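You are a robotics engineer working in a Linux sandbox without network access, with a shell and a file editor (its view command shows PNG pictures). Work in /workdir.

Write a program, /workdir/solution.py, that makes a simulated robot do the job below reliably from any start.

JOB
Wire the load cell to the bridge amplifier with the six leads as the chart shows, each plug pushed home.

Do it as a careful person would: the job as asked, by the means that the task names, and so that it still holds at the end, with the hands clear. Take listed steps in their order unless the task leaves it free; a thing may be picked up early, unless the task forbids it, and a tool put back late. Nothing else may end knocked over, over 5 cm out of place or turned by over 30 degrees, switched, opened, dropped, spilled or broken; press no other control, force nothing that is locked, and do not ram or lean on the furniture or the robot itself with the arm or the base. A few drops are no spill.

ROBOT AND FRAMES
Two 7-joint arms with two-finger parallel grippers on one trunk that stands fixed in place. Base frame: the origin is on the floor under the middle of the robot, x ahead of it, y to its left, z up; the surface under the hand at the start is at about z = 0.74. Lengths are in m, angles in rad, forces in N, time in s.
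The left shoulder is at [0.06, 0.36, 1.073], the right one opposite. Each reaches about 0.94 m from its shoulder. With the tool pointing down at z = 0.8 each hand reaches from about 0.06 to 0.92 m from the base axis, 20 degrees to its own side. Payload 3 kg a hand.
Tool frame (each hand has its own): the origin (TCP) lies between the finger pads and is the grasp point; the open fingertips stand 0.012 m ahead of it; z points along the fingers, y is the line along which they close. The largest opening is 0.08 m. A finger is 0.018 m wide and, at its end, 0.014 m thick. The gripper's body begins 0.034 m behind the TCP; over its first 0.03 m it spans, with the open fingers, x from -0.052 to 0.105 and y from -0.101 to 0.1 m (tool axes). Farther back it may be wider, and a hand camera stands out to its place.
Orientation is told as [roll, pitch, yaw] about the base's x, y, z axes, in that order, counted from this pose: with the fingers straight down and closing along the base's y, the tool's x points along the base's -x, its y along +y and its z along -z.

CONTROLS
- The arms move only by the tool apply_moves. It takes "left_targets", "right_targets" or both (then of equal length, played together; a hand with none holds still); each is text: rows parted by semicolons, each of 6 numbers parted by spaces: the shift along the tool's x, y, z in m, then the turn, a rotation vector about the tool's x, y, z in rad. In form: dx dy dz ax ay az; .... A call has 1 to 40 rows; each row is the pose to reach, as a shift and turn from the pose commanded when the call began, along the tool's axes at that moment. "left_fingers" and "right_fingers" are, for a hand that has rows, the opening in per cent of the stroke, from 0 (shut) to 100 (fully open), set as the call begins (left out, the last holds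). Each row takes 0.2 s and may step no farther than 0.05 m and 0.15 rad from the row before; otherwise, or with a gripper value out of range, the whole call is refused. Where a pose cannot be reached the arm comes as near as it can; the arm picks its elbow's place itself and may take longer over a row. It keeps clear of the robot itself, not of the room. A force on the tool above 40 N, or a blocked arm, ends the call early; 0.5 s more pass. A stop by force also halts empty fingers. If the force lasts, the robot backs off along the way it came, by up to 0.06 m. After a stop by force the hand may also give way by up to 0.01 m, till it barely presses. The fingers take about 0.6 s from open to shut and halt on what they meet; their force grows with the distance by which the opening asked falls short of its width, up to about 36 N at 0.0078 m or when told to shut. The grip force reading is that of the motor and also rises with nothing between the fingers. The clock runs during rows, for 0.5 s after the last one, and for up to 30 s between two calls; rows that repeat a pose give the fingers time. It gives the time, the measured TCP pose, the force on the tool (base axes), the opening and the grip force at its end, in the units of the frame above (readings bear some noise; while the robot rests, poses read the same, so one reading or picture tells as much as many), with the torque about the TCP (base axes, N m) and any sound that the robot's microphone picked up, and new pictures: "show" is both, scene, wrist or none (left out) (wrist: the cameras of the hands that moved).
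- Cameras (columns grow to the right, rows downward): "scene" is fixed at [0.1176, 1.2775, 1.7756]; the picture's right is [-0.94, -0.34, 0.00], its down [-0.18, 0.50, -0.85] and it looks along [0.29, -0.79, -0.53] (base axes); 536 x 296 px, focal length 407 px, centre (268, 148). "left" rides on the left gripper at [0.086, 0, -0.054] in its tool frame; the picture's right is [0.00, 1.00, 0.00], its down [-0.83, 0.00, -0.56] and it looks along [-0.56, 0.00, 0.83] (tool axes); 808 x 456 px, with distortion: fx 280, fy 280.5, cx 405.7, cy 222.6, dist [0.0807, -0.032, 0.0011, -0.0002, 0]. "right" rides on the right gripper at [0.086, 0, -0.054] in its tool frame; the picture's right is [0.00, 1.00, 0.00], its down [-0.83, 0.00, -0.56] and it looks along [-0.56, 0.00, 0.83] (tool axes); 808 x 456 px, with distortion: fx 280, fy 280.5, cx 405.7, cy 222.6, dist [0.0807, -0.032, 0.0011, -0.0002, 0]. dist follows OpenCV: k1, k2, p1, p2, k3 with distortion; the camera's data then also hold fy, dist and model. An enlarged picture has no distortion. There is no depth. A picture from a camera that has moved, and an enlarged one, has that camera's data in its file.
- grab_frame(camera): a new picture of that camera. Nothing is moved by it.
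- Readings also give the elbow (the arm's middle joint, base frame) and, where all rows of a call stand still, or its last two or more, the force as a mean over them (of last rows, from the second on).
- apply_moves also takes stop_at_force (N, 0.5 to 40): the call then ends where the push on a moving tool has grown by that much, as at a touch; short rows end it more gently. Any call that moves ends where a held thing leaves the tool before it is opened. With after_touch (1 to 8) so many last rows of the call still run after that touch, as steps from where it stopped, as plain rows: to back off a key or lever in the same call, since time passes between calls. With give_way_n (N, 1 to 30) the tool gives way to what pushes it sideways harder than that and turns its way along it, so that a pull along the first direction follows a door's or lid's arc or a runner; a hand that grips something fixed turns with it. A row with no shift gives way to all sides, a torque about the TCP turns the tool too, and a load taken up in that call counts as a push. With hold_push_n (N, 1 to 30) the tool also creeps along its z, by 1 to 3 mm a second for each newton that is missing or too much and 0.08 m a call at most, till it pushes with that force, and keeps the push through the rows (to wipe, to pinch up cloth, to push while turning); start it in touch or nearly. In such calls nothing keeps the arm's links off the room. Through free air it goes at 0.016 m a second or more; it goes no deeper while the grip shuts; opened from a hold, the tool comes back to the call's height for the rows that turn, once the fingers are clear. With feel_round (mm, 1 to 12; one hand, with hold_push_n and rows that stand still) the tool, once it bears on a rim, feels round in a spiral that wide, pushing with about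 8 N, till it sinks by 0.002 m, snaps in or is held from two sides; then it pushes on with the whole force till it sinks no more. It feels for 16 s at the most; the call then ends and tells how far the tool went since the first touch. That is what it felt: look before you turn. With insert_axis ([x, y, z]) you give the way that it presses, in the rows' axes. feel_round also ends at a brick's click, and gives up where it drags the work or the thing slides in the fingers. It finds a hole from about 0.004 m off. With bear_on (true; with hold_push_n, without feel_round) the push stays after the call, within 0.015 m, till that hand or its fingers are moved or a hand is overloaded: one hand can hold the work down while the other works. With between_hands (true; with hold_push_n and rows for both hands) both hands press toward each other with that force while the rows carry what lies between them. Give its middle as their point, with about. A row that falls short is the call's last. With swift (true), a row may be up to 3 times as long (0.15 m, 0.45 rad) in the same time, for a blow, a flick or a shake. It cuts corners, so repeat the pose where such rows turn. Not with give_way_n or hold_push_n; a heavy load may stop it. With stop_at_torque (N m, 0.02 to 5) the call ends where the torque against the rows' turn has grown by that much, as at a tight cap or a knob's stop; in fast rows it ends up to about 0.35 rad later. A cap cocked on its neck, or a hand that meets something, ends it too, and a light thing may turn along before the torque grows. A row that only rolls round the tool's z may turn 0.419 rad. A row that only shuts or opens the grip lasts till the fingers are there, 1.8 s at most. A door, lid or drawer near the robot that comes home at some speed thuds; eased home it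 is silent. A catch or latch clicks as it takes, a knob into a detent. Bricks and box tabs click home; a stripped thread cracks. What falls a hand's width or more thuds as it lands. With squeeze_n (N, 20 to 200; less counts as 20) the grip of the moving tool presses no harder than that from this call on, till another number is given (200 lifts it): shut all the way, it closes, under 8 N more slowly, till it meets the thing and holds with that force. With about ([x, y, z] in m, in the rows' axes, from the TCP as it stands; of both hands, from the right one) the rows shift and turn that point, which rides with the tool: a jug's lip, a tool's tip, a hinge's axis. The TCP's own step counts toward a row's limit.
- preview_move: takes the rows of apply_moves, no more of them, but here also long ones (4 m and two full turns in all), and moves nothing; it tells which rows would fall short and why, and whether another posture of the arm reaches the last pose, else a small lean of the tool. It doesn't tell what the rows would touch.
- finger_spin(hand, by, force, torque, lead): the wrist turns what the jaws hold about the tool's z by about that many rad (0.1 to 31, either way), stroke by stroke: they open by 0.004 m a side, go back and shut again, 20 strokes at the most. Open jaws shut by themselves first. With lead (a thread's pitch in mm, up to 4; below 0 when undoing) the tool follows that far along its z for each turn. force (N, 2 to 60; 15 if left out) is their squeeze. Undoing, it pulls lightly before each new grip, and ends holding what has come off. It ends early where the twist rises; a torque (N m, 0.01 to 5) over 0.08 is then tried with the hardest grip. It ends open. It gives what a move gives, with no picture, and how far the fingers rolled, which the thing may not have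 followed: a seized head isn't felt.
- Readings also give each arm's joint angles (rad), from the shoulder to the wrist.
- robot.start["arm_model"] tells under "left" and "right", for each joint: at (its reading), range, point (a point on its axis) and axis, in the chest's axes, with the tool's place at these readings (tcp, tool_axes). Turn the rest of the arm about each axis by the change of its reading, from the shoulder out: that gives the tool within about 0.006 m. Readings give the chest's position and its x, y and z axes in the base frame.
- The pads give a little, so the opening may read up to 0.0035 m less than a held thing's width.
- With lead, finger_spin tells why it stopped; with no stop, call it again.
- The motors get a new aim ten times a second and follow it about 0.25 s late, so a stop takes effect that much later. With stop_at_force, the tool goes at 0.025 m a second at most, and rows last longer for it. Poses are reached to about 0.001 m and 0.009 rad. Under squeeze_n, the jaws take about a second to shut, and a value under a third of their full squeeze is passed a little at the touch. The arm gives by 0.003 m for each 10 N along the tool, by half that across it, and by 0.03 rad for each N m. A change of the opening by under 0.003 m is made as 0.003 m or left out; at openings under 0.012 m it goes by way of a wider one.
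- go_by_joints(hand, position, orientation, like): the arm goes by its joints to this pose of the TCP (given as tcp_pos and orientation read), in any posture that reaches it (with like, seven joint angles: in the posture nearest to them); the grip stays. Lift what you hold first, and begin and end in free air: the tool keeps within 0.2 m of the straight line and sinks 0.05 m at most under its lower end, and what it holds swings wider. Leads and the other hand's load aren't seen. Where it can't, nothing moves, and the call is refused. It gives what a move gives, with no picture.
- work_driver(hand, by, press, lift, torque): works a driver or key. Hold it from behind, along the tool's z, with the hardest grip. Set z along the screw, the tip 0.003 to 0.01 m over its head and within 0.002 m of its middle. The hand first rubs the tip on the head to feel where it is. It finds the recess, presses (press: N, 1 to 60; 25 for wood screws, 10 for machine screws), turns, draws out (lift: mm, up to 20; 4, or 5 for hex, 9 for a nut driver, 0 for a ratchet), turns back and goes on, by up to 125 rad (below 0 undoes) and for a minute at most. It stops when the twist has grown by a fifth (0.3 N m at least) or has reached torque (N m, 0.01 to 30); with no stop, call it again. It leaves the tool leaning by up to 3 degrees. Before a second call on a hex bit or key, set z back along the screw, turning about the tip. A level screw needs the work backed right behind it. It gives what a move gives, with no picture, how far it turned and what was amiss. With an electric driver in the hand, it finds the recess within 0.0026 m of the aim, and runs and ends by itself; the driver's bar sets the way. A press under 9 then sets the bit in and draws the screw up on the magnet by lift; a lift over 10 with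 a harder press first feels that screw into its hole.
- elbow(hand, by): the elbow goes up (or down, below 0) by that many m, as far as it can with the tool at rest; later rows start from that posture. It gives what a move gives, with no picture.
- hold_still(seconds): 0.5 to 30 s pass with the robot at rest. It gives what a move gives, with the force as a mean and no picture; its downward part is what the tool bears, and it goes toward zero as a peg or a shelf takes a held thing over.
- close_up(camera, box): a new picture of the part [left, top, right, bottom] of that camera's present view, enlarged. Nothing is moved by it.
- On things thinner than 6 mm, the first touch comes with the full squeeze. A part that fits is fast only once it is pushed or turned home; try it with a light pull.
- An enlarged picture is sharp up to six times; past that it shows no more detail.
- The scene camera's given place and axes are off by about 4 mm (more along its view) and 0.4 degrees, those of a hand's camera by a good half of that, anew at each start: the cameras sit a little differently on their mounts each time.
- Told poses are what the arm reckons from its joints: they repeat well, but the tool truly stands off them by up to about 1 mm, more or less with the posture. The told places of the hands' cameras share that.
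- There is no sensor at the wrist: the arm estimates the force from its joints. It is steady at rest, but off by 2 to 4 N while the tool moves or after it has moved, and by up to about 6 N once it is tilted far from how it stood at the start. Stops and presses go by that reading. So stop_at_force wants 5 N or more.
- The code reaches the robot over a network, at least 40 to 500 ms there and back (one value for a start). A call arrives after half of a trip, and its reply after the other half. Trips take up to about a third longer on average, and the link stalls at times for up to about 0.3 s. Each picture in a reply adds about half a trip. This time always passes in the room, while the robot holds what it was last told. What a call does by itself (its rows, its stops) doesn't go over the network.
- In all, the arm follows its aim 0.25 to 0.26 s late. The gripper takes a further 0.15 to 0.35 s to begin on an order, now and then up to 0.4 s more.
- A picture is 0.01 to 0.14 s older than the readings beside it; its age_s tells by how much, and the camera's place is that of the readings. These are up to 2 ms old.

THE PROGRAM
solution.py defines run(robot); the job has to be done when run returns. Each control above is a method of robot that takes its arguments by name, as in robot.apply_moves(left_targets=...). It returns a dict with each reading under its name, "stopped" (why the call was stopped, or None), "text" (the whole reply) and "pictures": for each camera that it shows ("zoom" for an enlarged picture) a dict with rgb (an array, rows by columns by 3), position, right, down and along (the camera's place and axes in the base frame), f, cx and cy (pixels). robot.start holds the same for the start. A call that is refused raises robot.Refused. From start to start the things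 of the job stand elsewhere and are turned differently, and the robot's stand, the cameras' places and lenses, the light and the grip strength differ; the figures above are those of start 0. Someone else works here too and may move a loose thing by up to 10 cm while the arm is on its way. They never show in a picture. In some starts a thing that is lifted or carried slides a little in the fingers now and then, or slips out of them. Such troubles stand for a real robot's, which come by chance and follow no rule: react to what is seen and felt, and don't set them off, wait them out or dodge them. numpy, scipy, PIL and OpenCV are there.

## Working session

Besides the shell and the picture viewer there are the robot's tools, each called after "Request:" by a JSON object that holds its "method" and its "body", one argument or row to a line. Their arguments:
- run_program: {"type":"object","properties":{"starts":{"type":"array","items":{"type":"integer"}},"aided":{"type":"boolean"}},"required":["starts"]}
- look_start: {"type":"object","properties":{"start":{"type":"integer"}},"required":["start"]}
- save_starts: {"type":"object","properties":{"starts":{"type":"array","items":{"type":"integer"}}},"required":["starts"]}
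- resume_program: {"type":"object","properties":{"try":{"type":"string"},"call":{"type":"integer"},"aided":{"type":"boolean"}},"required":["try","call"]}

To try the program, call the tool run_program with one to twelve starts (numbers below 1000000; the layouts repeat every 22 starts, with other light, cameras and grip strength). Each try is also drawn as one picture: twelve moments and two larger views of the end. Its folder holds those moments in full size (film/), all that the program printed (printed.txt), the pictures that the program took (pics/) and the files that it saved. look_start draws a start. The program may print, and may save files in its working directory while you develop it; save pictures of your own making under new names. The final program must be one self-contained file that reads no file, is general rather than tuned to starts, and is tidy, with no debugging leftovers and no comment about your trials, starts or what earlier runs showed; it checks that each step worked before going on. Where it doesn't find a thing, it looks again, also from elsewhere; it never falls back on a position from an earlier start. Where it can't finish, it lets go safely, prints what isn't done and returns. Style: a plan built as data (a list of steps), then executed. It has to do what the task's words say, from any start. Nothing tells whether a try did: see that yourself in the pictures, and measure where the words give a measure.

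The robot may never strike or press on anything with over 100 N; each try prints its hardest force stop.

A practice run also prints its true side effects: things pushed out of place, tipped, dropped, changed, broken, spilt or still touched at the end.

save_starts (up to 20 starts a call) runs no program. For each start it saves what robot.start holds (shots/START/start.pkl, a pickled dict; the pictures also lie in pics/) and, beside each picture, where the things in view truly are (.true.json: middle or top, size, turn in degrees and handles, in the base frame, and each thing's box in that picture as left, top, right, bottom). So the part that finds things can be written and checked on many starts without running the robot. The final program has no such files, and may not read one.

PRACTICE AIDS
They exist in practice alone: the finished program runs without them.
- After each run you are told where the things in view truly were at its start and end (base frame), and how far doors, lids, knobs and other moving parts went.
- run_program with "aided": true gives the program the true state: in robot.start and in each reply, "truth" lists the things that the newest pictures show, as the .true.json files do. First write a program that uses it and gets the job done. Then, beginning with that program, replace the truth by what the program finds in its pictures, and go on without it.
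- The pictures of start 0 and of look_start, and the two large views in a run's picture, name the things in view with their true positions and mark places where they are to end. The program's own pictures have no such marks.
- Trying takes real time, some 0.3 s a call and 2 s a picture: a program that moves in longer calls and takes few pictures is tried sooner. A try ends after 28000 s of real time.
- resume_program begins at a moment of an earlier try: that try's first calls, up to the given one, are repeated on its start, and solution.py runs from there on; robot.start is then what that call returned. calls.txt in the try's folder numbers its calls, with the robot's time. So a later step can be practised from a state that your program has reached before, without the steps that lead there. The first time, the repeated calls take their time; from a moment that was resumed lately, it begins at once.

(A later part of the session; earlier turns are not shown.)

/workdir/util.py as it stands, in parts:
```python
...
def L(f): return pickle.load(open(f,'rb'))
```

Request:
{"method": "run_program", "body": {
  "starts": [11,12,13,14,15,16,17,18,19,20,21],
  "aided": true
}}

```text
start 11: the program ran to its end; ended at 10 s after 9 calls; force stops 0; side effects: none; picture: runs/010_start11/film.png
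truly, at the start (base frame, m): red lead middle [0.803, 0.136, 0.742]; red plug middle [0.781, 0.276, 0.746], turned 152.0 degrees; red plug middle [0.828, 0.276, 0.746], turned 177.0 degrees; blue lead middle [0.608, -0.385, 0.742]; blue plug middle [0.56, -0.251, 0.746], turned 46.0 degrees; blue plug middle [0.605, -0.243, 0.746], turned -172.0 degrees; green lead middle [0.615, -0.146, 0.742]; green plug middle [0.674, -0.017, 0.746], turned 142.0 degrees; green plug middle [0.713, -0.043, 0.746], turned 139.0 degrees; white lead middle [0.737, -0.466, 0.742]; white plug middle [0.681, -0.335, 0.746], turned -170.0 degrees; white plug middle [0.726, -0.324, 0.746], turned -172.0 degrees; yellow lead middle [0.734, 0.235, 0.742]; yellow plug middle [0.696, 0.363, 0.746], turned -166.0 degrees; yellow plug middle [0.739, 0.38, 0.746], turned 25.0 degrees; black lead middle [0.581, -0.227, 0.744]
truly, at the end (base frame, m): red lead middle [0.803, 0.136, 0.742]; red plug middle [0.781, 0.276, 0.746], turned 152.0 degrees; red plug middle [0.828, 0.276, 0.746], turned 177.0 degrees; blue lead middle [0.608, -0.385, 0.742]; green lead middle [0.615, -0.146, 0.742]; green plug middle [0.674, -0.017, 0.746], turned 142.0 degrees; green plug middle [0.713, -0.043, 0.746], turned 139.0 degrees; white lead middle [0.737, -0.466, 0.742]; white plug middle [0.726, -0.324, 0.746], turned -172.0 degrees; yellow lead middle [0.734, 0.235, 0.742]; yellow plug middle [0.696, 0.363, 0.746], turned -166.0 degrees; yellow plug middle [0.739, 0.38, 0.746], turned 25.0 degrees; black lead middle [0.581, -0.227, 0.744]; black plug middle [0.6, -0.088, 0.746], turned 179.0 degrees; load cell stand middle [0.847, 0.057, 0.801], turned -93.0 degrees; bridge amplifier middle [0.85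, -0.218, 0.793], turned -95.0 degrees
19

start 12: the program ran to its end; ended at 9 s after 9 calls; force stops 0; side effects: none; picture: runs/010_start12/film.png
truly, at the start (base frame, m): red lead middle [0.68, 0.245, 0.742]; red plug middle [0.718, 0.343, 0.746], turned 99.0 degrees; red plug middle [0.763, 0.355, 0.746], turned -167.0 degrees; blue lead middle [0.508, -0.307, 0.742]; blue plug middle [0.528, -0.166, 0.746], turned 2.0 degrees; blue plug middle [0.572, -0.18, 0.746], turned 159.0 degrees; green lead middle [0.593, -0.039, 0.742]; green plug middle [0.621, 0.1, 0.746], turned 156.0 degrees; green plug middle [0.664, 0.084, 0.746], turned 154.0 degrees; white lead middle [0.668, -0.417, 0.742]; white plug middle [0.687, -0.277, 0.746], turned 159.0 degrees; white plug middle [0.731, -0.29, 0.746], turned 158.0 degrees; yellow lead middle [0.541, 0.218, 0.742]; yellow plug middle [0.446, 0.324, 0.746], turned -161.0 degrees; yellow plug middle [0.485, 0.349, 0.746], turned 39.0 degrees; black lead middle [0.406, -0.096, 0.742]
truly, at the end (base frame, m): red lead middle [0.68, 0.245, 0.742]; red plug middle [0.718, 0.343, 0.746], turned 99.0 degrees; red plug middle [0.763, 0.355, 0.746], turned -167.0 degrees; blue lead middle [0.508, -0.307, 0.742]; blue plug middle [0.528, -0.166, 0.746], turned 2.0 degrees; blue plug middle [0.572, -0.18, 0.746], turned 159.0 degrees; green lead middle [0.593, -0.039, 0.742]; green plug middle [0.621, 0.1, 0.746], turned 156.0 degrees; green plug middle [0.664, 0.084, 0.746], turned 154.0 degrees; white lead middle [0.668, -0.417, 0.742]; white plug middle [0.687, -0.277, 0.746], turned 159.0 degrees; white plug middle [0.731, -0.29, 0.746], turned 158.0 degrees; yellow lead middle [0.541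, 0.218, 0.742]; yellow plug middle [0.446, 0.324, 0.746], turned -161.0 degrees; yellow plug middle [0.485, 0.349, 0.746], turned 39.0 degrees; black lead middle [0.406, -0.096, 0.742]
16

start 13: the program ran to its end; ended at 9 s after 9 calls; force stops 0; side effects: none; picture: runs/010_start13/film.png
truly, at the start (base frame, m): red lead middle [0.804, 0.208, 0.742]; red plug middle [0.716, 0.32, 0.746], turned 38.0 degrees; red plug middle [0.757, 0.342, 0.746], turned 31.0 degrees; blue lead middle [0.693, -0.47, 0.742]; blue plug middle [0.611, -0.355, 0.746], turned 43.0 degrees; blue plug middle [0.652, -0.335, 0.746], turned -158.0 degrees; green lead middle [0.657, -0.124, 0.742]; green plug middle [0.683, 0.016, 0.746], turned 156.0 degrees; green plug middle [0.726, 0.0, 0.746], turned 154.0 degrees; white lead middle [0.663, -0.392, 0.745]; white plug middle [0.658, -0.253, 0.746], turned 127.0 degrees; white plug middle [0.704, -0.258, 0.746], turned 171.0 degrees; yellow lead middle [0.674, 0.174, 0.742]; yellow plug middle [0.612, 0.302, 0.746], turned -176.0 degrees; yellow plug middle [0.656, 0.315, 0.746], turned 22.0 degrees; black lead middle [0.41, -0.163, 0.742]
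truly, at the end (base frame, m): red lead middle [0.804, 0.208, 0.742]; red plug middle [0.716, 0.32, 0.746], turned 38.0 degrees; red plug middle [0.757, 0.342, 0.746], turned 31.0 degrees; blue lead middle [0.693, -0.47, 0.742]; blue plug middle [0.611, -0.355, 0.746], turned 43.0 degrees; blue plug middle [0.652, -0.335, 0.746], turned -158.0 degrees; green lead middle [0.657, -0.124, 0.742]; green plug middle [0.683, 0.016, 0.746], turned 156.0 degrees; green plug middle [0.726, 0.0, 0.746], turned 154.0 degrees; white lead middle [0.663, -0.392, 0.745]; white plug middle [0.658, -0.253, 0.746], turned 127.0 degrees; white plug middle [0.704, -0.258, 0.746], turned 171.0 degrees; yellow lead middle [0.674, 0.174, 0.742]; yellow plug middle [0.612, 0.302, 0.746], turned -176.0 degrees; yellow plug middle [0.656, 0.315, 0.746], turned 22.0 degrees; black lead middle [0.41, -0.163, 0.742]
16

start 14: the program ran to its end; ended at 8 s after 9 calls; force stops 0; side effects: none; picture: runs/010_start14/film.png
truly, at the start (base frame, m): red lead middle [0.62, 0.316, 0.742]; red plug middle [0.686, 0.442, 0.746], turned -16.0 degrees; red plug middle [0.722, 0.414, 0.746], turned 140.0 degrees; blue lead middle [0.54, -0.329, 0.742]; blue plug middle [0.544, -0.188, 0.746], turned 7.0 degrees; blue plug middle [0.589, -0.196, 0.746], turned 166.0 degrees; green lead middle [0.744, 0.012, 0.742]; green plug middle [0.707, 0.149, 0.746], turned -178.0 degrees; green plug middle [0.752, 0.154, 0.746], turned -180.0 degrees; white lead middle [0.669, -0.333, 0.742]; white plug middle [0.66, -0.192, 0.746], turned 171.0 degrees; white plug middle [0.705, -0.196, 0.746], turned 169.0 degrees; yellow lead middle [0.488, 0.216, 0.742]; yellow plug middle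 [0.46, 0.351, 0.746], turned -178.0 degrees; yellow plug middle [0.506, 0.357, 0.746], turned 9.0 degrees; black lead middle [0.503, 0.021, 0.742]
truly, at the end (base frame, m): red lead middle [0.62, 0.316, 0.742]; red plug middle [0.686, 0.442, 0.746], turned -16.0 degrees; red plug middle [0.722, 0.414, 0.746], turned 140.0 degrees; blue lead middle [0.54, -0.329, 0.742]; blue plug middle [0.544, -0.188, 0.746], turned 7.0 degrees; blue plug middle [0.589, -0.196, 0.746], turned 166.0 degrees; green lead middle [0.744, 0.012, 0.742]; green plug middle [0.707, 0.149, 0.746], turned -178.0 degrees; green plug middle [0.752, 0.154, 0.746], turned -180.0 degrees; white lead middle [0.669, -0.333, 0.742]; white plug middle [0.66, -0.192, 0.746], turned 171.0 degrees; white plug middle [0.705, -0.196, 0.746], turned 169.0 degrees; yellow lead middle [0.488, 0.216, 0.742]; black lead middle [0.503, 0.021, 0.742]; black plug middle [0.578, 0.141, 0.746], turned 152.0 degrees; bridge amplifier middle [0.827, -0.108, 0.793], turned -97.0 degrees
18

start 15: the program ran to its end; ended at 9 s after 9 calls; force stops 0; side effects: none; picture: runs/010_start15/film.png
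truly, at the start (base frame, m): red lead middle [0.667, 0.253, 0.742]; red plug middle [0.623, 0.388, 0.746], turned 28.0 degrees; red plug middle [0.669, 0.395, 0.746], turned -175.0 degrees; blue lead middle [0.622, -0.348, 0.742]; blue plug middle [0.536, -0.236, 0.746], turned 47.0 degrees; blue plug middle [0.577, -0.214, 0.746], turned -155.0 degrees; green lead middle [0.694, -0.118, 0.742]; green plug middle [0.616, 0.001, 0.746], turned -160.0 degrees; green plug middle [0.658, 0.019, 0.746], turned -161.0 degrees; white lead middle [0.792, -0.451, 0.742]; white plug middle [0.705, -0.339, 0.746], turned -155.0 degrees; white plug middle [0.746, -0.317, 0.746], turned -157.0 degrees; yellow lead middle [0.456, 0.15, 0.742]; yellow plug middle [0.507, 0.282, 0.746], turned 138.0 degrees; yellow plug middle [0.547, 0.259, 0.746], turned -25.0 degrees; black lead middle [0.573, -0.063, 0.742]
truly, at the end (base frame, m): red lead middle [0.667, 0.253, 0.742]; red plug middle [0.623, 0.388, 0.746], turned 28.0 degrees; red plug middle [0.669, 0.395, 0.746], turned -175.0 degrees; blue lead middle [0.622, -0.348, 0.742]; blue plug middle [0.536, -0.236, 0.746], turned 47.0 degrees; blue plug middle [0.577, -0.214, 0.746], turned -155.0 degrees; green lead middle [0.694, -0.118, 0.742]; green plug middle [0.616, 0.001, 0.746], turned -160.0 degrees; green plug middle [0.658, 0.019, 0.746], turned -161.0 degrees; white lead middle [0.792, -0.451, 0.742]; white plug middle [0.705, -0.339, 0.746], turned -155.0 degrees; white plug middle [0.746, -0.317, 0.746], turned -157.0 degrees; yellow lead middle [0.456, 0.15, 0.742]; black lead middle [0.573, -0.063, 0.742]; black plug middle [0.478, 0.042, 0.746], turned -151.0 degrees; black plug middle [0.517, 0.067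, 0.746], turned -153.0 degrees
18

start 16: the program ran to its end; ended at 11 s after 9 calls; force stops 0; side effects: none; picture: runs/010_start16/film.png
truly, at the start (base frame, m): red lead middle [0.757, 0.282, 0.742]; red plug middle [0.76, 0.424, 0.746], turned 168.0 degrees; red plug middle [0.805, 0.416, 0.746], turned 166.0 degrees; blue lead middle [0.637, -0.458, 0.743]; blue plug middle [0.614, -0.319, 0.746], turned 179.0 degrees; blue plug middle [0.66, -0.318, 0.746], turned 179.0 degrees; green lead middle [0.609, -0.052, 0.742]; green plug middle [0.619, 0.09, 0.746], turned 163.0 degrees; green plug middle [0.664, 0.079, 0.746], turned 161.0 degrees; white lead middle [0.624, -0.369, 0.742]; white plug middle [0.604, -0.229, 0.746], turned 174.0 degrees; white plug middle [0.65, -0.23, 0.746], turned 170.0 degrees; yellow lead middle [0.63, 0.277, 0.742]; yellow plug middle [0.537, 0.384, 0.746], turned -161.0 degrees; yellow plug middle [0.576, 0.408, 0.746], turned 38.0 degrees; black lead middle [0.526, -0.148, 0.742]
truly, at the end (base frame, m): red lead middle [0.757, 0.282, 0.742]; red plug middle [0.76, 0.424, 0.746], turned 168.0 degrees; red plug middle [0.805, 0.416, 0.746], turned 166.0 degrees; blue lead middle [0.637, -0.458, 0.743]; blue plug middle [0.614, -0.319, 0.746], turned 179.0 degrees; blue plug middle [0.66, -0.318, 0.746], turned 179.0 degrees; green lead middle [0.609, -0.052, 0.742]; green plug middle [0.619, 0.09, 0.746], turned 163.0 degrees; green plug middle [0.664, 0.079, 0.746], turned 161.0 degrees; white lead middle [0.624, -0.369, 0.742]; white plug middle [0.604, -0.229, 0.746], turned 174.0 degrees; white plug middle [0.65, -0.23, 0.746], turned 170.0 degrees; yellow lead middle [0.63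, 0.277, 0.742]; yellow plug middle [0.537, 0.384, 0.746], turned -161.0 degrees; yellow plug middle [0.576, 0.408, 0.746], turned 38.0 degrees; black lead middle [0.526, -0.148, 0.742]
16

start 17: the program ran to its end; ended at 11 s after 9 calls; force stops 0; side effects: none; picture: runs/010_start17/film.png
truly, at the start (base frame, m): red lead middle [0.697, 0.223, 0.742]; red plug middle [0.68, 0.359, 0.746], turned 53.0 degrees; red plug middle [0.726, 0.365, 0.746], turned -174.0 degrees; blue lead middle [0.645, -0.25, 0.743]; blue plug middle [0.606, -0.113, 0.746], turned 34.0 degrees; blue plug middle [0.652, -0.108, 0.746], turned -112.0 degrees; green lead middle [0.69, -0.1, 0.742]; green plug middle [0.636, -0.028, 0.746], turned -156.0 degrees; green plug middle [0.677, -0.007, 0.746], turned -158.0 degrees; white lead middle [0.749, -0.343, 0.742]; white plug middle [0.648, -0.243, 0.746], turned -80.0 degrees; white plug middle [0.685, -0.216, 0.746], turned -152.0 degrees; yellow lead middle [0.489, 0.149, 0.742]; yellow plug middle [0.539, 0.282, 0.746], turned 138.0 degrees; yellow plug middle [0.579, 0.259, 0.746], turned -24.0 degrees; black lead middle [0.525, -0.157, 0.742]
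truly, at the end (base frame, m): red lead middle [0.697, 0.223, 0.742]; red plug middle [0.68, 0.359, 0.746], turned 53.0 degrees; red plug middle [0.726, 0.365, 0.746], turned -174.0 degrees; blue lead middle [0.645, -0.25, 0.743]; blue plug middle [0.606, -0.113, 0.746], turned 34.0 degrees; blue plug middle [0.652, -0.108, 0.746], turned -112.0 degrees; green lead middle [0.69, -0.1, 0.742]; green plug middle [0.636, -0.028, 0.746], turned -156.0 degrees; green plug middle [0.677, -0.007, 0.746], turned -158.0 degrees; white lead middle [0.749, -0.343, 0.742]; white plug middle [0.648, -0.243, 0.746], turned -80.0 degrees; white plug middle [0.685, -0.216, 0.746], turned -152.0 degrees; yellow lead middle [0.489, 0.149, 0.742]; yellow plug middle [0.579, 0.259, 0.746], turned -24.0 degrees; black lead middle [0.525, -0.157, 0.742]; black plug middle [0.498, -0.018, 0.746], turned 178.0 degrees
16

start 18: the program ran to its end; ended at 10 s after 9 calls; force stops 0; side effects: none; picture: runs/010_start18/film.png
truly, at the start (base frame, m): red lead middle [0.663, 0.35, 0.742]; red plug middle [0.711, 0.484, 0.746], turned -8.0 degrees; red plug middle [0.751, 0.462, 0.746], turned 148.0 degrees; blue lead middle [0.541, -0.299, 0.744]; blue plug middle [0.505, -0.162, 0.746], turned 7.0 degrees; blue plug middle [0.551, -0.158, 0.746], turned 7.0 degrees; green lead middle [0.596, -0.112, 0.743]; green plug middle [0.569, 0.022, 0.746], turned -169.0 degrees; green plug middle [0.612, 0.033, 0.746], turned 173.0 degrees; white lead middle [0.589, -0.347, 0.742]; white plug middle [0.628, -0.214, 0.746], turned 167.0 degrees; white plug middle [0.669, -0.229, 0.746], turned -17.0 degrees; yellow lead middle [0.461, 0.237, 0.742]; yellow plug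 middle [0.51, 0.369, 0.746], turned 138.0 degrees; yellow plug middle [0.55, 0.347, 0.746], turned -24.0 degrees; black lead middle [0.549, -0.023, 0.742]
truly, at the end (base frame, m): red lead middle [0.663, 0.35, 0.742]; red plug middle [0.711, 0.484, 0.746], turned -8.0 degrees; red plug middle [0.751, 0.462, 0.746], turned 148.0 degrees; blue plug middle [0.505, -0.162, 0.746], turned 7.0 degrees; green lead middle [0.596, -0.112, 0.743]; green plug middle [0.569, 0.022, 0.746], turned -169.0 degrees; green plug middle [0.612, 0.033, 0.746], turned 173.0 degrees; white lead middle [0.589, -0.347, 0.742]; white plug middle [0.669, -0.229, 0.746], turned -17.0 degrees; yellow lead middle [0.461, 0.237, 0.742]; black lead middle [0.549, -0.023, 0.742]; black plug middle [0.47, 0.093, 0.746], turned -172.0 degrees; black plug middle [0.512, 0.114, 0.746], turned -162.0 degrees; bridge amplifier middle [0.789, -0.122, 0.793], turned -95.0 degrees; load cell stand middle [0.806, 0.155, 0.8], turned -88.0 degrees; wiring chart middle [0.982, -0.008, 0.873], turned -90.0 degrees
19

start 19: the program ran to its end; ended at 10 s after 9 calls; force stops 0; side effects: none; picture: runs/010_start19/film.png
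truly, at the start (base frame, m): red lead middle [0.762, 0.12, 0.742]; red plug middle [0.756, 0.262, 0.746], turned 169.0 degrees; red plug middle [0.802, 0.256, 0.746], turned 168.0 degrees; blue lead middle [0.475, -0.449, 0.742]; blue plug middle [0.5, -0.309, 0.746], turned -1.0 degrees; blue plug middle [0.543, -0.324, 0.746], turned 158.0 degrees; green lead middle [0.648, -0.212, 0.742]; green plug middle [0.658, -0.071, 0.746], turned 171.0 degrees; green plug middle [0.702, -0.081, 0.746], turned 147.0 degrees; white lead middle [0.603, -0.494, 0.742]; white plug middle [0.615, -0.353, 0.746], turned 160.0 degrees; white plug middle [0.66, -0.364, 0.746], turned 158.0 degrees; yellow lead middle [0.548, 0.1, 0.742]; yellow plug middle [0.447, 0.199, 0.746], turned -156.0 degrees; yellow plug middle [0.485, 0.226, 0.746], turned 42.0 degrees; black lead middle [0.645, -0.263, 0.744]
truly, at the end (base frame, m): red lead middle [0.762, 0.12, 0.742]; red plug middle [0.756, 0.262, 0.746], turned 169.0 degrees; red plug middle [0.802, 0.256, 0.746], turned 168.0 degrees; blue lead middle [0.475, -0.449, 0.742]; blue plug middle [0.5, -0.309, 0.746], turned -1.0 degrees; blue plug middle [0.543, -0.324, 0.746], turned 158.0 degrees; green lead middle [0.648, -0.212, 0.742]; green plug middle [0.658, -0.071, 0.746], turned 171.0 degrees; green plug middle [0.702, -0.081, 0.746], turned 147.0 degrees; white lead middle [0.603, -0.494, 0.742]; white plug middle [0.615, -0.353, 0.746], turned 160.0 degrees; white plug middle [0.66, -0.364, 0.746], turned 158.0 degrees; yellow lead middle [0.548, 0.1, 0.742]; black lead middle [0.645, -0.263, 0.744]; black plug middle [0.542, -0.166, 0.746], turned -147.0 degrees; black plug middle [0.578, -0.137, 0.746], turned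 -142.0 degrees
18

start 20: the program ran to its end; ended at 12 s after 9 calls; force stops 0; side effects: none; picture: runs/010_start20/film.png
truly, at the start (base frame, m): red lead middle [0.767, 0.081, 0.742]; red plug middle [0.669, 0.184, 0.746], turned -152.0 degrees; red plug middle [0.707, 0.21, 0.746], turned -149.0 degrees; blue lead middle [0.602, -0.387, 0.742]; blue plug middle [0.546, -0.257, 0.746], turned 33.0 degrees; blue plug middle [0.591, -0.245, 0.746], turned -169.0 degrees; green lead middle [0.732, -0.122, 0.742]; green plug middle [0.696, 0.015, 0.746], turned -179.0 degrees; green plug middle [0.742, 0.019, 0.746], turned 179.0 degrees; white lead middle [0.698, -0.42, 0.742]; white plug middle [0.663, -0.282, 0.746], turned -179.0 degrees; white plug middle [0.709, -0.278, 0.746], turned 180.0 degrees; yellow lead middle [0.599, 0.161, 0.742]; yellow plug middle [0.503, 0.265, 0.746], turned -159.0 degrees; yellow plug middle [0.541, 0.29, 0.746], turned 39.0 degrees; black lead middle [0.597, -0.113, 0.742]
truly, at the end (base frame, m): red lead middle [0.767, 0.081, 0.742]; red plug middle [0.669, 0.184, 0.746], turned -152.0 degrees; red plug middle [0.707, 0.21, 0.746], turned -149.0 degrees; blue lead middle [0.602, -0.387, 0.742]; blue plug middle [0.546, -0.257, 0.746], turned 33.0 degrees; blue plug middle [0.591, -0.245, 0.746], turned -169.0 degrees; green lead middle [0.732, -0.122, 0.742]; green plug middle [0.696, 0.015, 0.746], turned -179.0 degrees; green plug middle [0.742, 0.019, 0.746], turned 179.0 degrees; white lead middle [0.698, -0.42, 0.742]; white plug middle [0.663, -0.282, 0.746], turned -179.0 degrees; white plug middle [0.709, -0.278, 0.746], turned 180.0 degrees; yellow lead middle [0.599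, 0.161, 0.742]; yellow plug middle [0.541, 0.29, 0.746], turned 39.0 degrees; black lead middle [0.597, -0.113, 0.742]; black plug middle [0.546, 0.019, 0.746], turned -172.0 degrees
17

start 21: the program ran to its end; ended at 8 s after 9 calls; force stops 0; side effects: none; picture: runs/010_start21/film.png
truly, at the start (base frame, m): red lead middle [0.79, 0.085, 0.742]; red plug middle [0.742, 0.218, 0.746], turned 16.0 degrees; red plug middle [0.788, 0.226, 0.746], turned -176.0 degrees; blue lead middle [0.552, -0.339, 0.742]; blue plug middle [0.505, -0.206, 0.746], turned 29.0 degrees; blue plug middle [0.551, -0.197, 0.746], turned -173.0 degrees; green lead middle [0.657, -0.162, 0.742]; green plug middle [0.626, -0.023, 0.746], turned 177.0 degrees; green plug middle [0.672, -0.02, 0.746], turned 174.0 degrees; white lead middle [0.645, -0.443, 0.743]; white plug middle [0.626, -0.303, 0.746], turned -172.0 degrees; white plug middle [0.672, -0.304, 0.746], turned 167.0 degrees; yellow lead middle [0.468, 0.131, 0.742]; yellow plug middle [0.506, 0.268, 0.746], turned 143.0 degrees; yellow plug middle [0.548, 0.248, 0.746], turned -19.0 degrees; black lead middle [0.63, -0.283, 0.743]
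truly, at the end (base frame, m): red lead middle [0.79, 0.085, 0.742]; red plug middle [0.742, 0.218, 0.746], turned 16.0 degrees; red plug middle [0.788, 0.226, 0.746], turned -176.0 degrees; blue lead middle [0.552, -0.339, 0.742]; blue plug middle [0.505, -0.206, 0.746], turned 29.0 degrees; blue plug middle [0.551, -0.197, 0.746], turned -173.0 degrees; green lead middle [0.657, -0.162, 0.742]; green plug middle [0.626, -0.023, 0.746], turned 177.0 degrees; green plug middle [0.672, -0.02, 0.746], turned 174.0 degrees; white lead middle [0.645, -0.443, 0.743]; white plug middle [0.626, -0.303, 0.746], turned -172.0 degrees; white plug middle [0.672, -0.304, 0.746], turned 167.0 degrees; yellow lead middle [0.468, 0.131, 0.742]; black lead middle [0.63, -0.283, 0.743]; black plug middle [0.605, -0.144, 0.746], turned 169.0 degrees; black plug middle [0.65, -0.143, 0.746], turned 2.0 degrees
18
```

```bash
cd /workdir
mkdir -p sv; for i in $(seq 0 21); do ln -sfn ../$(ls -d runs/0{09,10}_start$i 2>/dev/null) sv/$i; done
python3 - <<'E'
from util import *
ims=[]
for i in range(22):
    im=L(f'sv/{i}/chart.pkl')['rgb'][::-1,::-1,::-1][150:456,204:604].copy()
    im=cv2.resize(im,None,fx=0.8,fy=0.8,interpolation=cv2.INTER_AREA);cv2.putText(im,str(i),(5,20),0,0.7,(255,0,255),2);ims.append(im)
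ims+=[ims[0]*0]*2
cv2.imwrite('view/a.png',np.vstack([np.hstack(ims[j*6:j*6+6]) for j in range(4)]))
E
```

```text
(no output)
```

View /workdir/view/a.png

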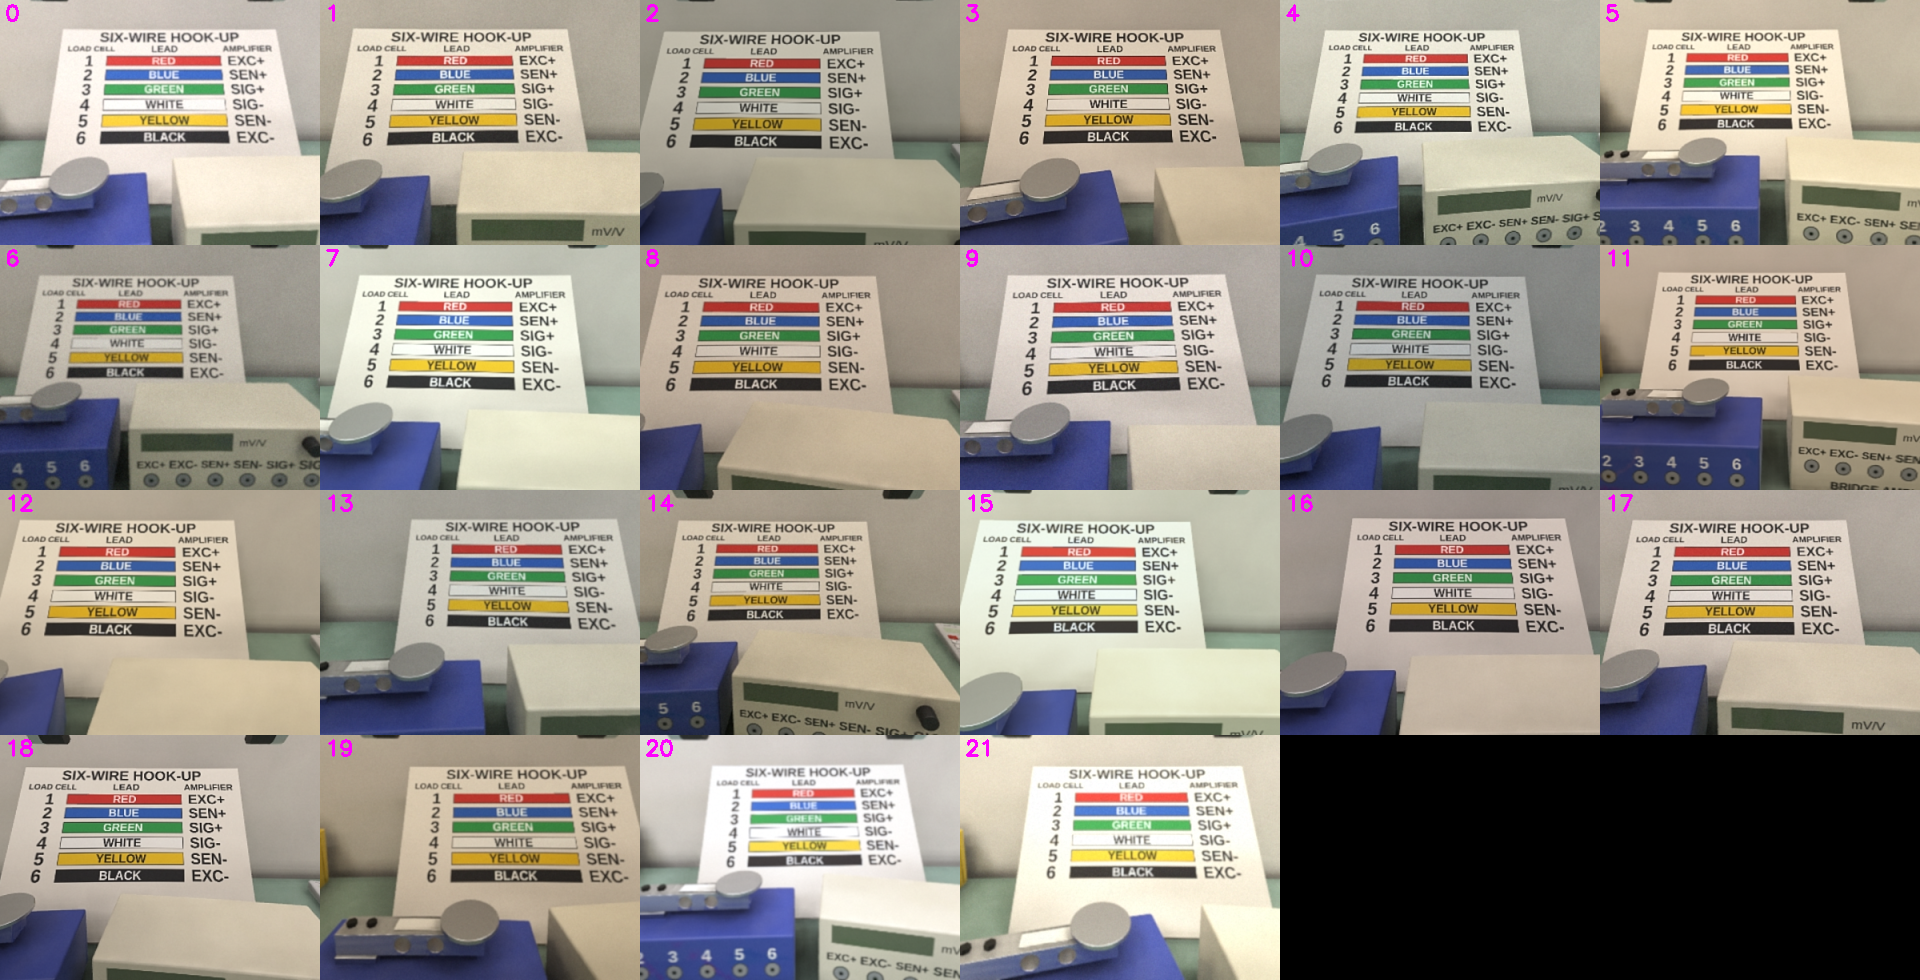

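```bash
cd /workdir; mkdir -p src; cat > src/10_head.py <<'E'
"""Wire the load cell to the bridge amplifier with the six leads of the hook-up chart."""

from dataclasses import dataclass, field

import cv2
import numpy as np
from scipy import ndimage
from scipy.optimize import least_squares, minimize
from scipy.spatial.transform import Rotation

# The hook-up chart (load cell socket, lead, amplifier socket) and the panels' labels from left to right.
CHART = [("1", "red", "EXC+"), ("2", "blue", "SEN+"), ("3", "green", "SIG+"),
         ("4", "white", "SIG-"), ("5", "yellow", "SEN-"), ("6", "black", "EXC-")]
LABELS = {"cell": ["1", "2", "3", "4", "5", "6"],
          "amplifier": ["EXC+", "EXC-", "SEN+", "SEN-", "SIG+", "SIG-"]}
COLOURS = [colour for _, colour, _ in CHART]

# Sizes of the things, in m.
BENCH = 0.74
BOX_WIDTH, BOX_DEPTH = 0.236, 0.10
BOX_HEIGHT = {"cell": 0.083, "amplifier": 0.107}
SOCKET_PITCH, SOCKET_HEIGHT, SOCKET_RADIUS = 0.038, 0.040, 0.0095
PIN, BODY, SLEEVE = 0.014, 0.030, 0.007
PLUG_RADIUS, CORD_RADIUS = 0.006, 0.002

HANDS = ("left", "right")
UP = np.array([0.0, 0.0, 1.0])
FINGERS_DOWN = np.diag([-1.0, 1.0, -1.0])
CAMERA_MOUNT = np.array([0.086, 0.0, -0.054])
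rad = np.radians


def unit(v):
    return np.asarray(v, float) / np.linalg.norm(v)


def heading(yaw):
    return np.array([np.cos(yaw), np.sin(yaw), 0.0])


def wrap(angle):
    return (angle + np.pi) % (2 * np.pi) - np.pi


def attitude(yaw, tilt=0.0, roll=0.0):
    """Tool axes with the camera trailing the heading `yaw` and the fingers swung ahead by `tilt`."""
    return Rotation.from_euler("yxz", [-tilt, roll, yaw]).as_matrix() @ FINGERS_DOWN


E
cat > src/20_picture.py <<'E'
# ---------------------------------------------------------------- pictures

class Picture:
    """A camera picture with the geometry that ties it to the base frame."""

    def __init__(self, data, shift=(0.0, 0.0, 0.0)):
        self.rgb = np.asarray(data["rgb"], np.float32)
        self.axes = np.array([data["right"], data["down"], data["along"]], float)
        self.position = np.asarray(data["position"], float) + np.asarray(shift) @ self.axes
        self.f = np.array([data["f"], data.get("fy") or data["f"]], float)
        self.centre = np.array([data["cx"], data["cy"]], float)
        self.dist = np.zeros(5) if data.get("dist") is None else np.asarray(data["dist"], float)
        self.size = np.array(self.rgb.shape[1::-1])

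    def pixels(self, points):
        """Pixel of each point; points that the lens cannot see fall far outside the picture."""
        local = (np.asarray(points, float) - self.position) @ self.axes.T
        depth = np.maximum(local[..., 2], 1e-4)
        x, y = local[..., 0] / depth, local[..., 1] / depth
        r2 = x * x + y * y
        if self.dist.any():
            k1, k2, p1, p2, k3 = self.dist
            gain = 1 + r2 * (k1 + r2 * (k2 + r2 * k3))
            x, y = (x * gain + 2 * p1 * x * y + p2 * (r2 + 2 * x * x),
                    y * gain + p1 * (r2 + 2 * y * y) + 2 * p2 * x * y)
        return np.where((r2 < 3.0)[..., None], np.stack([x, y], -1) * self.f + self.centre, -1e4)

    def rays(self, pixels):
        matrix = np.array([[self.f[0], 0, self.centre[0]], [0, self.f[1], self.centre[1]], [0, 0, 1]])
        flat = cv2.undistortPointsIter(np.asarray(pixels, float).reshape(-1, 1, 2), matrix, self.dist,
                                       None, None, (3, 30, 1e-9)).reshape(-1, 2)
        return np.c_[flat, np.ones(len(flat))] @ self.axes

    def slide(self, points, origin, normal):
        """The points moved along their lines of sight into a plane."""
        sight = np.asarray(points, float) - self.position
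        return self.position + sight * ((origin - self.position) @ normal / (sight @ normal))[..., None]

    def shows(self, points, margin=1):
        pixels = self.pixels(points)
        return ((pixels >= margin) & (pixels <= self.size - 1 - margin)).all(-1)

    def sample(self, points, layer=None):
        """Colours (or values of `layer`) at a two-dimensional array of points; 0 outside the picture."""
        return cv2.remap(self.rgb if layer is None else layer, self.pixels(points).astype(np.float32),
                         None, cv2.INTER_LINEAR)


def peaks(score, least, spacing):
    """Row and column of the local maxima over `least`, the highest first."""
    top = cv2.dilate(score, np.ones((spacing, spacing), np.uint8))
    found = np.argwhere((score >= top) & (score > least))
    return found[np.argsort(-score[found[:, 0], found[:, 1]])]


E
cat > src/30_box.py <<'E'
# ---------------------------------------------------------------- the two instruments

SOCKET_OFFSETS = (2.5 - np.arange(6)) * SOCKET_PITCH


@dataclass
class Box:
    """An instrument, placed by the middle of its socket row; `yaw` is the heading into its panel."""
    name: str
    middle: np.ndarray
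    yaw: float
    slope: float = 0.0

    @property
    def inward(self):
        return heading(self.yaw)

    @property
    def leftward(self):
        return heading(self.yaw + np.pi / 2)

    def at(self, inward, leftward, height):
        """A point given from the foot of the panel's middle."""
        foot = np.array([self.middle[0], self.middle[1], BENCH])
        return foot + inward * self.inward + leftward * self.leftward + height * UP

    def local(self, points):
        return (np.asarray(points) - self.at(0, 0, 0)) @ np.array([self.inward, self.leftward, UP]).T

    def sockets(self):
        return self.middle + SOCKET_OFFSETS[:, None] * (self.leftward + self.slope * UP)

    def blocks(self):
        """Low and high corners, in the box's frame, of the blocks that it is made of."""
        case = ([0, -BOX_WIDTH / 2, 0], [BOX_DEPTH, BOX_WIDTH / 2, BOX_HEIGHT[self.name]])
        if self.name == "cell":
            return np.array([case, ([0.037, -0.06, 0], [0.063, 0.09, 0.12]), ([0.02, -0.075, 0], [0.08, -0.013, 0.122])])
        return np.array([case, ([-0.013, -0.104, 0.074], [0, -0.082, 0.098])])


def socket_template(name, step):
    offsets = np.arange(-0.012, 0.01201, step)
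    radius = np.hypot(*np.meshgrid(offsets, offsets))
    disc, panel = (1.0, 0.25) if name == "cell" else (0.5, 1.0)
    shade = np.select([radius < 0.0023, radius < SOCKET_RADIUS - 0.0008, radius < SOCKET_RADIUS], [0.2, disc, 0.15], panel)
    return cv2.GaussianBlur(shade.astype(np.float32), (0, 0), 1.0)


def find_box(picture, name):
    """Search a picture for a whole row of six sockets of this instrument."""
    step, level = 0.001, np.array([0, 0, BENCH + SOCKET_HEIGHT])
    template = socket_template(name, step)
    ys, zs = np.arange(-0.6, 0.6, step), level[2] + np.arange(-0.024, 0.0241, step)
    spots = []
    for x in np.arange(0.60, 0.98, 0.015):
        grid = np.stack(np.broadcast_arrays(x, ys[None, :], zs[:, None]), -1)
        strip = picture.sample(grid)
        score = cv2.matchTemplate(strip[..., :2].mean(-1), template, cv2.TM_CCOEFF_NORMED)
        for row, column in peaks(score, 0.55, 15):
            patch = strip[row:row + len(template), column:column + len(template)]
            panel = np.median(patch[:, [0, -1]].reshape(-1, 3), axis=0)
            if patch.sum(-1).min() > 0 and (panel[2] > 1.4 * panel[0]) == (name == "cell"):
                spot = grid[row + len(template) // 2, column + len(template) // 2]
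                spots.append([*picture.slide(spot, level, UP), score[row, column]])
    if len(spots) < 6:
        return None
    spots = np.array(spots)
    apart = np.linalg.norm(spots[:, None, :3] - spots[None, :, :3], axis=-1)
    spots = spots[~((apart < 0.012) & (spots[None, :, 3] > spots[:, None, 3])).any(1)]
    best, best_score = None, 3.0
    for first in spots[:, :3]:
        for last in spots[:, :3]:
            span = first - last
            if abs(np.linalg.norm(span) / (5 * SOCKET_PITCH) - 1) > 0.09 or span[1] < 1.5 * abs(span[0]):
                continue
            miss = np.linalg.norm(np.linspace(first, last, 6)[:, None] - spots[None, :, :3], axis=-1)
            score = np.where(miss < 0.004, spots[:, 3], 0).max(1).sum()
            if score > best_score:
                scale = 5 * SOCKET_PITCH / np.linalg.norm(span)
                middle = picture.position + ((first + last) / 2 - picture.position) * scale
                best, best_score = Box(name, middle, np.arctan2(-span[0], span[1])), score
    return best


def find_ring(picture, box, guess, reach):
    """Middle of the socket ring near `guess` on the panel, or None; a plug may hide a part of it."""
    step = 0.00025
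    offsets = np.arange(-reach - 0.012, reach + 0.012, step)
    grid = guess + offsets[None, :, None] * box.leftward + offsets[:, None, None] * UP
    if not picture.shows(guess + 0.011 * np.array([box.leftward, -box.leftward, UP, -UP])).all():
        return None
    colour = np.log(cv2.GaussianBlur(picture.sample(grid), (0, 0), 1.2) + 8)
    panel = colour[..., 2] - colour[..., 0] if box.name == "cell" else colour.mean(-1)
    slope = np.stack(np.gradient(panel)[::-1], -1)
    slope /= np.linalg.norm(slope, axis=-1, keepdims=True) + 0.02
    span = np.arange(-44, 45) * step
    outward = np.stack(np.meshgrid(span, span), -1)
    radius = np.linalg.norm(outward, axis=-1, keepdims=True) + 1e-9
    weight = np.exp(-0.5 * ((radius - SOCKET_RADIUS) / 0.0003) ** 2)
    score = cv2.matchTemplate(slope.astype(np.float32), (outward / radius * weight / weight.sum()).astype(np.float32),
                              cv2.TM_CCORR)
    if score.max() < 0.3:
        return None
    row, column = ndimage.center_of_mass(np.maximum(score - 0.85 * score.max(), 0))
    return guess + (offsets[44] + column * step) * box.leftward + (offsets[44] + row * step) * UP


def fit_box(box, pictures, reach=0.006):
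    """The box's place fitted to the socket rings that the pictures show near it, or None."""
    seen = [(picture, index, ring) for picture in pictures for index, socket in enumerate(box.sockets())
            for ring in [find_ring(picture, box, socket, reach)] if ring is not None]
    if len({index for _, index, _ in seen}) < 3:
        return None

    def misses(x):
        sockets = Box(box.name, x[:3], x[3], x[4]).sockets()
        return np.array([np.cross(unit(ring - picture.position), sockets[index] - picture.position)
                         for picture, index, ring in seen])

    def residuals(x):
        return np.r_[misses(x).ravel() / 0.0002, (x[2] - BENCH - SOCKET_HEIGHT) / 0.003, x[4] / 0.004]

    x = least_squares(residuals, np.r_[box.middle, box.yaw, box.slope], loss="soft_l1", x_scale=0.001).x
    if np.median(np.linalg.norm(misses(x), axis=1)) > 0.001:
        return None
    return Box(box.name, x[:3], x[3], x[4])


E
cat > dev.py <<'E'
import glob,pickle,json,time,sys
exec(compile(''.join(open(f).read() for f in sorted(glob.glob('/workdir/src/*.py'))),'/workdir/build.py','exec'))
open('/workdir/build.py','w').write(''.join(open(f).read() for f in sorted(glob.glob('/workdir/src/*.py'))))
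np.set_printoptions(precision=4,suppress=True,linewidth=200)
def L(f): return pickle.load(open(f,'rb'))
def P(f,shift=None):
    d=L(f);return Picture(d,shift if shift is not None else d.get('shift',(0,0,0)))
def show(ims,cols,name='a'):
    ims=[np.clip(i,0,255).astype('u1') for i in ims]
    while len(ims)%cols: ims.append(ims[0]*0)
    cv2.imwrite(f'/workdir/view/{name}.png',np.vstack([np.hstack(ims[i:i+cols]) for i in range(0,len(ims),cols)])[:,:,::-1])
E
python3 - <<'E'
from dev import *
B={}
for i in range(22):
    T={t['name']:t for t in json.load(open(f'sv/{i}/truth.json'))}
    pl,pr=P(f'sv/{i}/frontl.pkl'),P(f'sv/{i}/frontr.pkl')
    s=str(i)
    for name,p,tn,off in (('cell',pl,'load cell stand',0.05),('amplifier',pr,'bridge amplifier',0.044)):
        t0=time.time();b=find_box(p,name)
        if b is None: s+=' NONE';continue
        c=fit_box(b,[p])
        B[i,name]=((c or b).middle,(c or b).yaw)
        s+=f' | {b.middle.round(3)} {np.degrees(b.yaw):.1f}'+(f' fit {(c.middle-b.middle).round(3)} {np.degrees(c.yaw):.1f}' if c else ' nofit')
        if tn in T: s+=f" err {((c or b).at(off,0,0)-T[tn]['centre'])[:2].round(3)} {T[tn]['yaw']+90}"
    print(s,round(time.time()-t0,2))
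pickle.dump(B,open('sv/boxes.pkl','wb'))
E
```

```text
0 | [0.748 0.061 0.776] 5.1 fit [-0. -0.  0.] 5.2 err [ 0.006 -0.003] 6.0 | [ 0.761 -0.201  0.776] 2.9 fit [0. 0. 0.] 3.1 err [0.008 0.   ] 3.0 0.2
1 | [0.743 0.111 0.777] 3.4 fit [0. 0. 0.] 3.6 err [ 0.006 -0.001] 4.0 | [ 0.768 -0.156  0.779] -0.0 fit [ 0.001 -0.    -0.   ] 0.1 err [0.011 0.004] 0.0 0.17
2 | [0.725 0.151 0.778] 3.1 fit [ 0. -0.  0.] 2.9 err [-0.001  0.001] 3.0 | [ 0.758 -0.118  0.775] -0.5 fit [-0.  0.  0.] -0.7 0.16
3 | [0.742 0.04  0.775] 11.8 fit [ 0.  0. -0.] 11.6 | [ 0.74  -0.228  0.781] 2.9 fit [ 0. -0.  0.] 3.1 0.17
4 | [0.786 0.1   0.773] 10.0 fit [-0.    -0.     0.001] 10.0 | [ 0.812 -0.164  0.776] 5.6 fit [-0.001 -0.     0.001] 5.6 0.16
5 | [0.803 0.056 0.775] -1.0 fit [ 0.  0. -0.] -1.2 | [ 0.804 -0.212  0.776] -4.1 fit [ 0. -0. -0.] -4.3 0.17
6 | [0.811 0.115 0.775] 1.9 fit [-0. -0.  0.] 1.9 | [ 0.814 -0.145  0.774] 0.5 fit [ 0.002  0.    -0.001] 0.8 0.18
7 | [0.753 0.113 0.778] -2.9 fit [-0.001 -0.     0.001] -2.3 err [ 0.004 -0.002] -2.0 | [ 0.738 -0.158  0.774] -1.8 fit [-0. -0.  0.] -1.9 err [ 0.006 -0.001] -2.0 0.16
8 | [0.732 0.167 0.777] 10.0 fit [ 0.001 -0.    -0.001] 10.1 err [0.004 0.002] 10.0 | [ 0.746 -0.101  0.777] -8.1 fit [ 0.  0. -0.] -8.0 err [0.005 0.001] -8.0 0.15
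9 | [0.762 0.062 0.774] 0.8 fit [ 0.001  0.    -0.001] 0.5 err [ 0.008 -0.003] 0.0 | [ 0.713 -0.189  0.781] 0.9 fit [-0. -0.  0.] 0.8 err [-0.001  0.002] 1.0 0.15
10 | [0.731 0.11  0.776] 10.3 fit [ 0. -0. -0.] 10.0 | [ 0.759 -0.159  0.776] -0.4 fit [-0.    -0.     0.001] -0.3 err [0.001 0.   ] 0.0 0.16
11 | [0.802 0.058 0.775] -3.5 fit [-0.    -0.     0.001] -3.2 err [ 0.004 -0.002] -3.0 | [ 0.818 -0.218  0.776] -4.5 fit [ 0.001  0.    -0.   ] -4.6 err [ 0.013 -0.003] -5.0 0.16
12 | [0.73  0.147 0.778] 14.7 fit [ 0. -0.  0.] 14.6 | [ 0.733 -0.12   0.781] -1.1 fit [ 0.001  0.    -0.001] -0.9 0.16
13 | [0.768 0.047 0.773] 2.1 fit [-0.001  0.     0.   ] 2.1 | [ 0.767 -0.221  0.777] 2.3 fit [-0. -0.  0.] 2.1 0.17
14 | [0.809 0.153 0.773] 2.0 fit [-0.001 -0.     0.001] 2.3 | [ 0.793 -0.101  0.771] -7.6 fit [ 0.001 -0.    -0.001] -7.6 err [0.01  0.001] -7.0 0.17
15 | [0.715 0.102 0.773] 2.0 fit [-0.  0.  0.] 2.0 | [ 0.757 -0.152  0.774] 0.1 fit [ 0.001 -0.    -0.   ] 0.8 0.17
16 | [0.739 0.109 0.775] 0.4 fit [-0.001 -0.     0.001] 0.9 | [ 0.737 -0.146  0.78 ] 2.2 fit [ 0.  0. -0.] 2.2 0.18
17 | [0.748 0.119 0.774] 3.9 fit [ 0. -0.  0.] 4.3 | [ 0.767 -0.137  0.777] -2.8 fit [-0. -0.  0.] -2.8 0.17
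18 | [0.761 0.149 0.774] 2.0 fit [-0.  0. -0.] 2.0 | [ 0.751 -0.115  0.771] -4.7 fit [-0. -0. -0.] -5.0 err [0.006 0.003] -5.0 0.18
19 | [ 0.743 -0.007  0.775] -1.1 fit [-0.001  0.     0.001] -0.7 | [ 0.747 -0.274  0.774] 7.1 fit [-0.     0.     0.001] 7.3 0.17
20 | [0.807 0.059 0.775] 0.5 fit [ 0. -0. -0.] 0.7 | [ 0.792 -0.201  0.774] -8.5 fit [-0.     0.001  0.   ] -9.0 0.2
21 | [ 0.73  -0.008  0.776] 11.7 fit [ 0. -0.  0.] 11.9 | [ 0.73  -0.276  0.775] -3.5 fit [-0. -0.  0.] -3.4 0.17
```

```bash
cd /workdir; sed -i 's/= 0.038, 0.040, 0.0095/= 0.037, 0.040, 0.0093/' src/10_head.py
python3 - <<'E'
from dev import *
B={};E=[];ims=[]
for i in range(22):
    TT=json.load(open(f'sv/{i}/truth.json'));T={t['name']:t for t in TT}
    pl,pr=P(f'sv/{i}/frontl.pkl'),P(f'sv/{i}/frontr.pkl')
    bx=[]
    for name,p,tn,off in (('cell',pl,'load cell stand',0.05),('amplifier',pr,'bridge amplifier',0.044)):
        c=fit_box(find_box(p,name),[p]);B[i,name]=(c.middle,c.yaw);bx.append(c)
        if tn in T:E.append(np.r_[(c.at(off,0,0)-T[tn]['centre'])[:2],c.middle[2]])
    res=0.0018
    X,Y=np.meshgrid(np.arange(0.95,0.6,-res),np.arange(0.48,-0.4,-res),indexing='ij');G=np.stack([X,Y,X*0+0.744],-1)
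    im=np.where((Y>-0.0)[...,None],P(f'sv/{i}/topl.pkl').sample(G),P(f'sv/{i}/topr.pkl').sample(G)).astype('u1').copy()
    px=lambda p:(int((0.48-p[1])/res),int((0.95-p[0])/res))
    deep=-1
    for b in bx:
        cv2.polylines(im,[np.array([px(b.at(a,l,0)) for a,l in ((0,-.118),(0,.118),(.1,.118),(.1,-.118))])],True,(255,0,255))
        for n in ('red lead','green lead'):
            c=np.array(T[n]['corners']);l=b.local(np.vstack([np.linspace(c[k],c[k+1],20) for k in range(3)]))
            d=np.minimum(l[:,0],0.118-abs(l[:,1])).max();deep=max(deep,d)
            if d>-0.012: cv2.polylines(im,[np.array([px(p) for p in c])],False,(255,128,0) if 'red' in n else (0,255,0))
    cv2.putText(im,str(i),(5,20),0,0.7,(255,0,255),2)
    if deep>-0.012: ims.append(im)
print(np.mean(E,0),np.std(E,0))
pickle.dump(B,open('sv/boxes.pkl','wb'));show(ims,3)
E
```

```text
[ 0.0001 -0.0001  0.7801] [0.0033 0.0014 0.0026]
```

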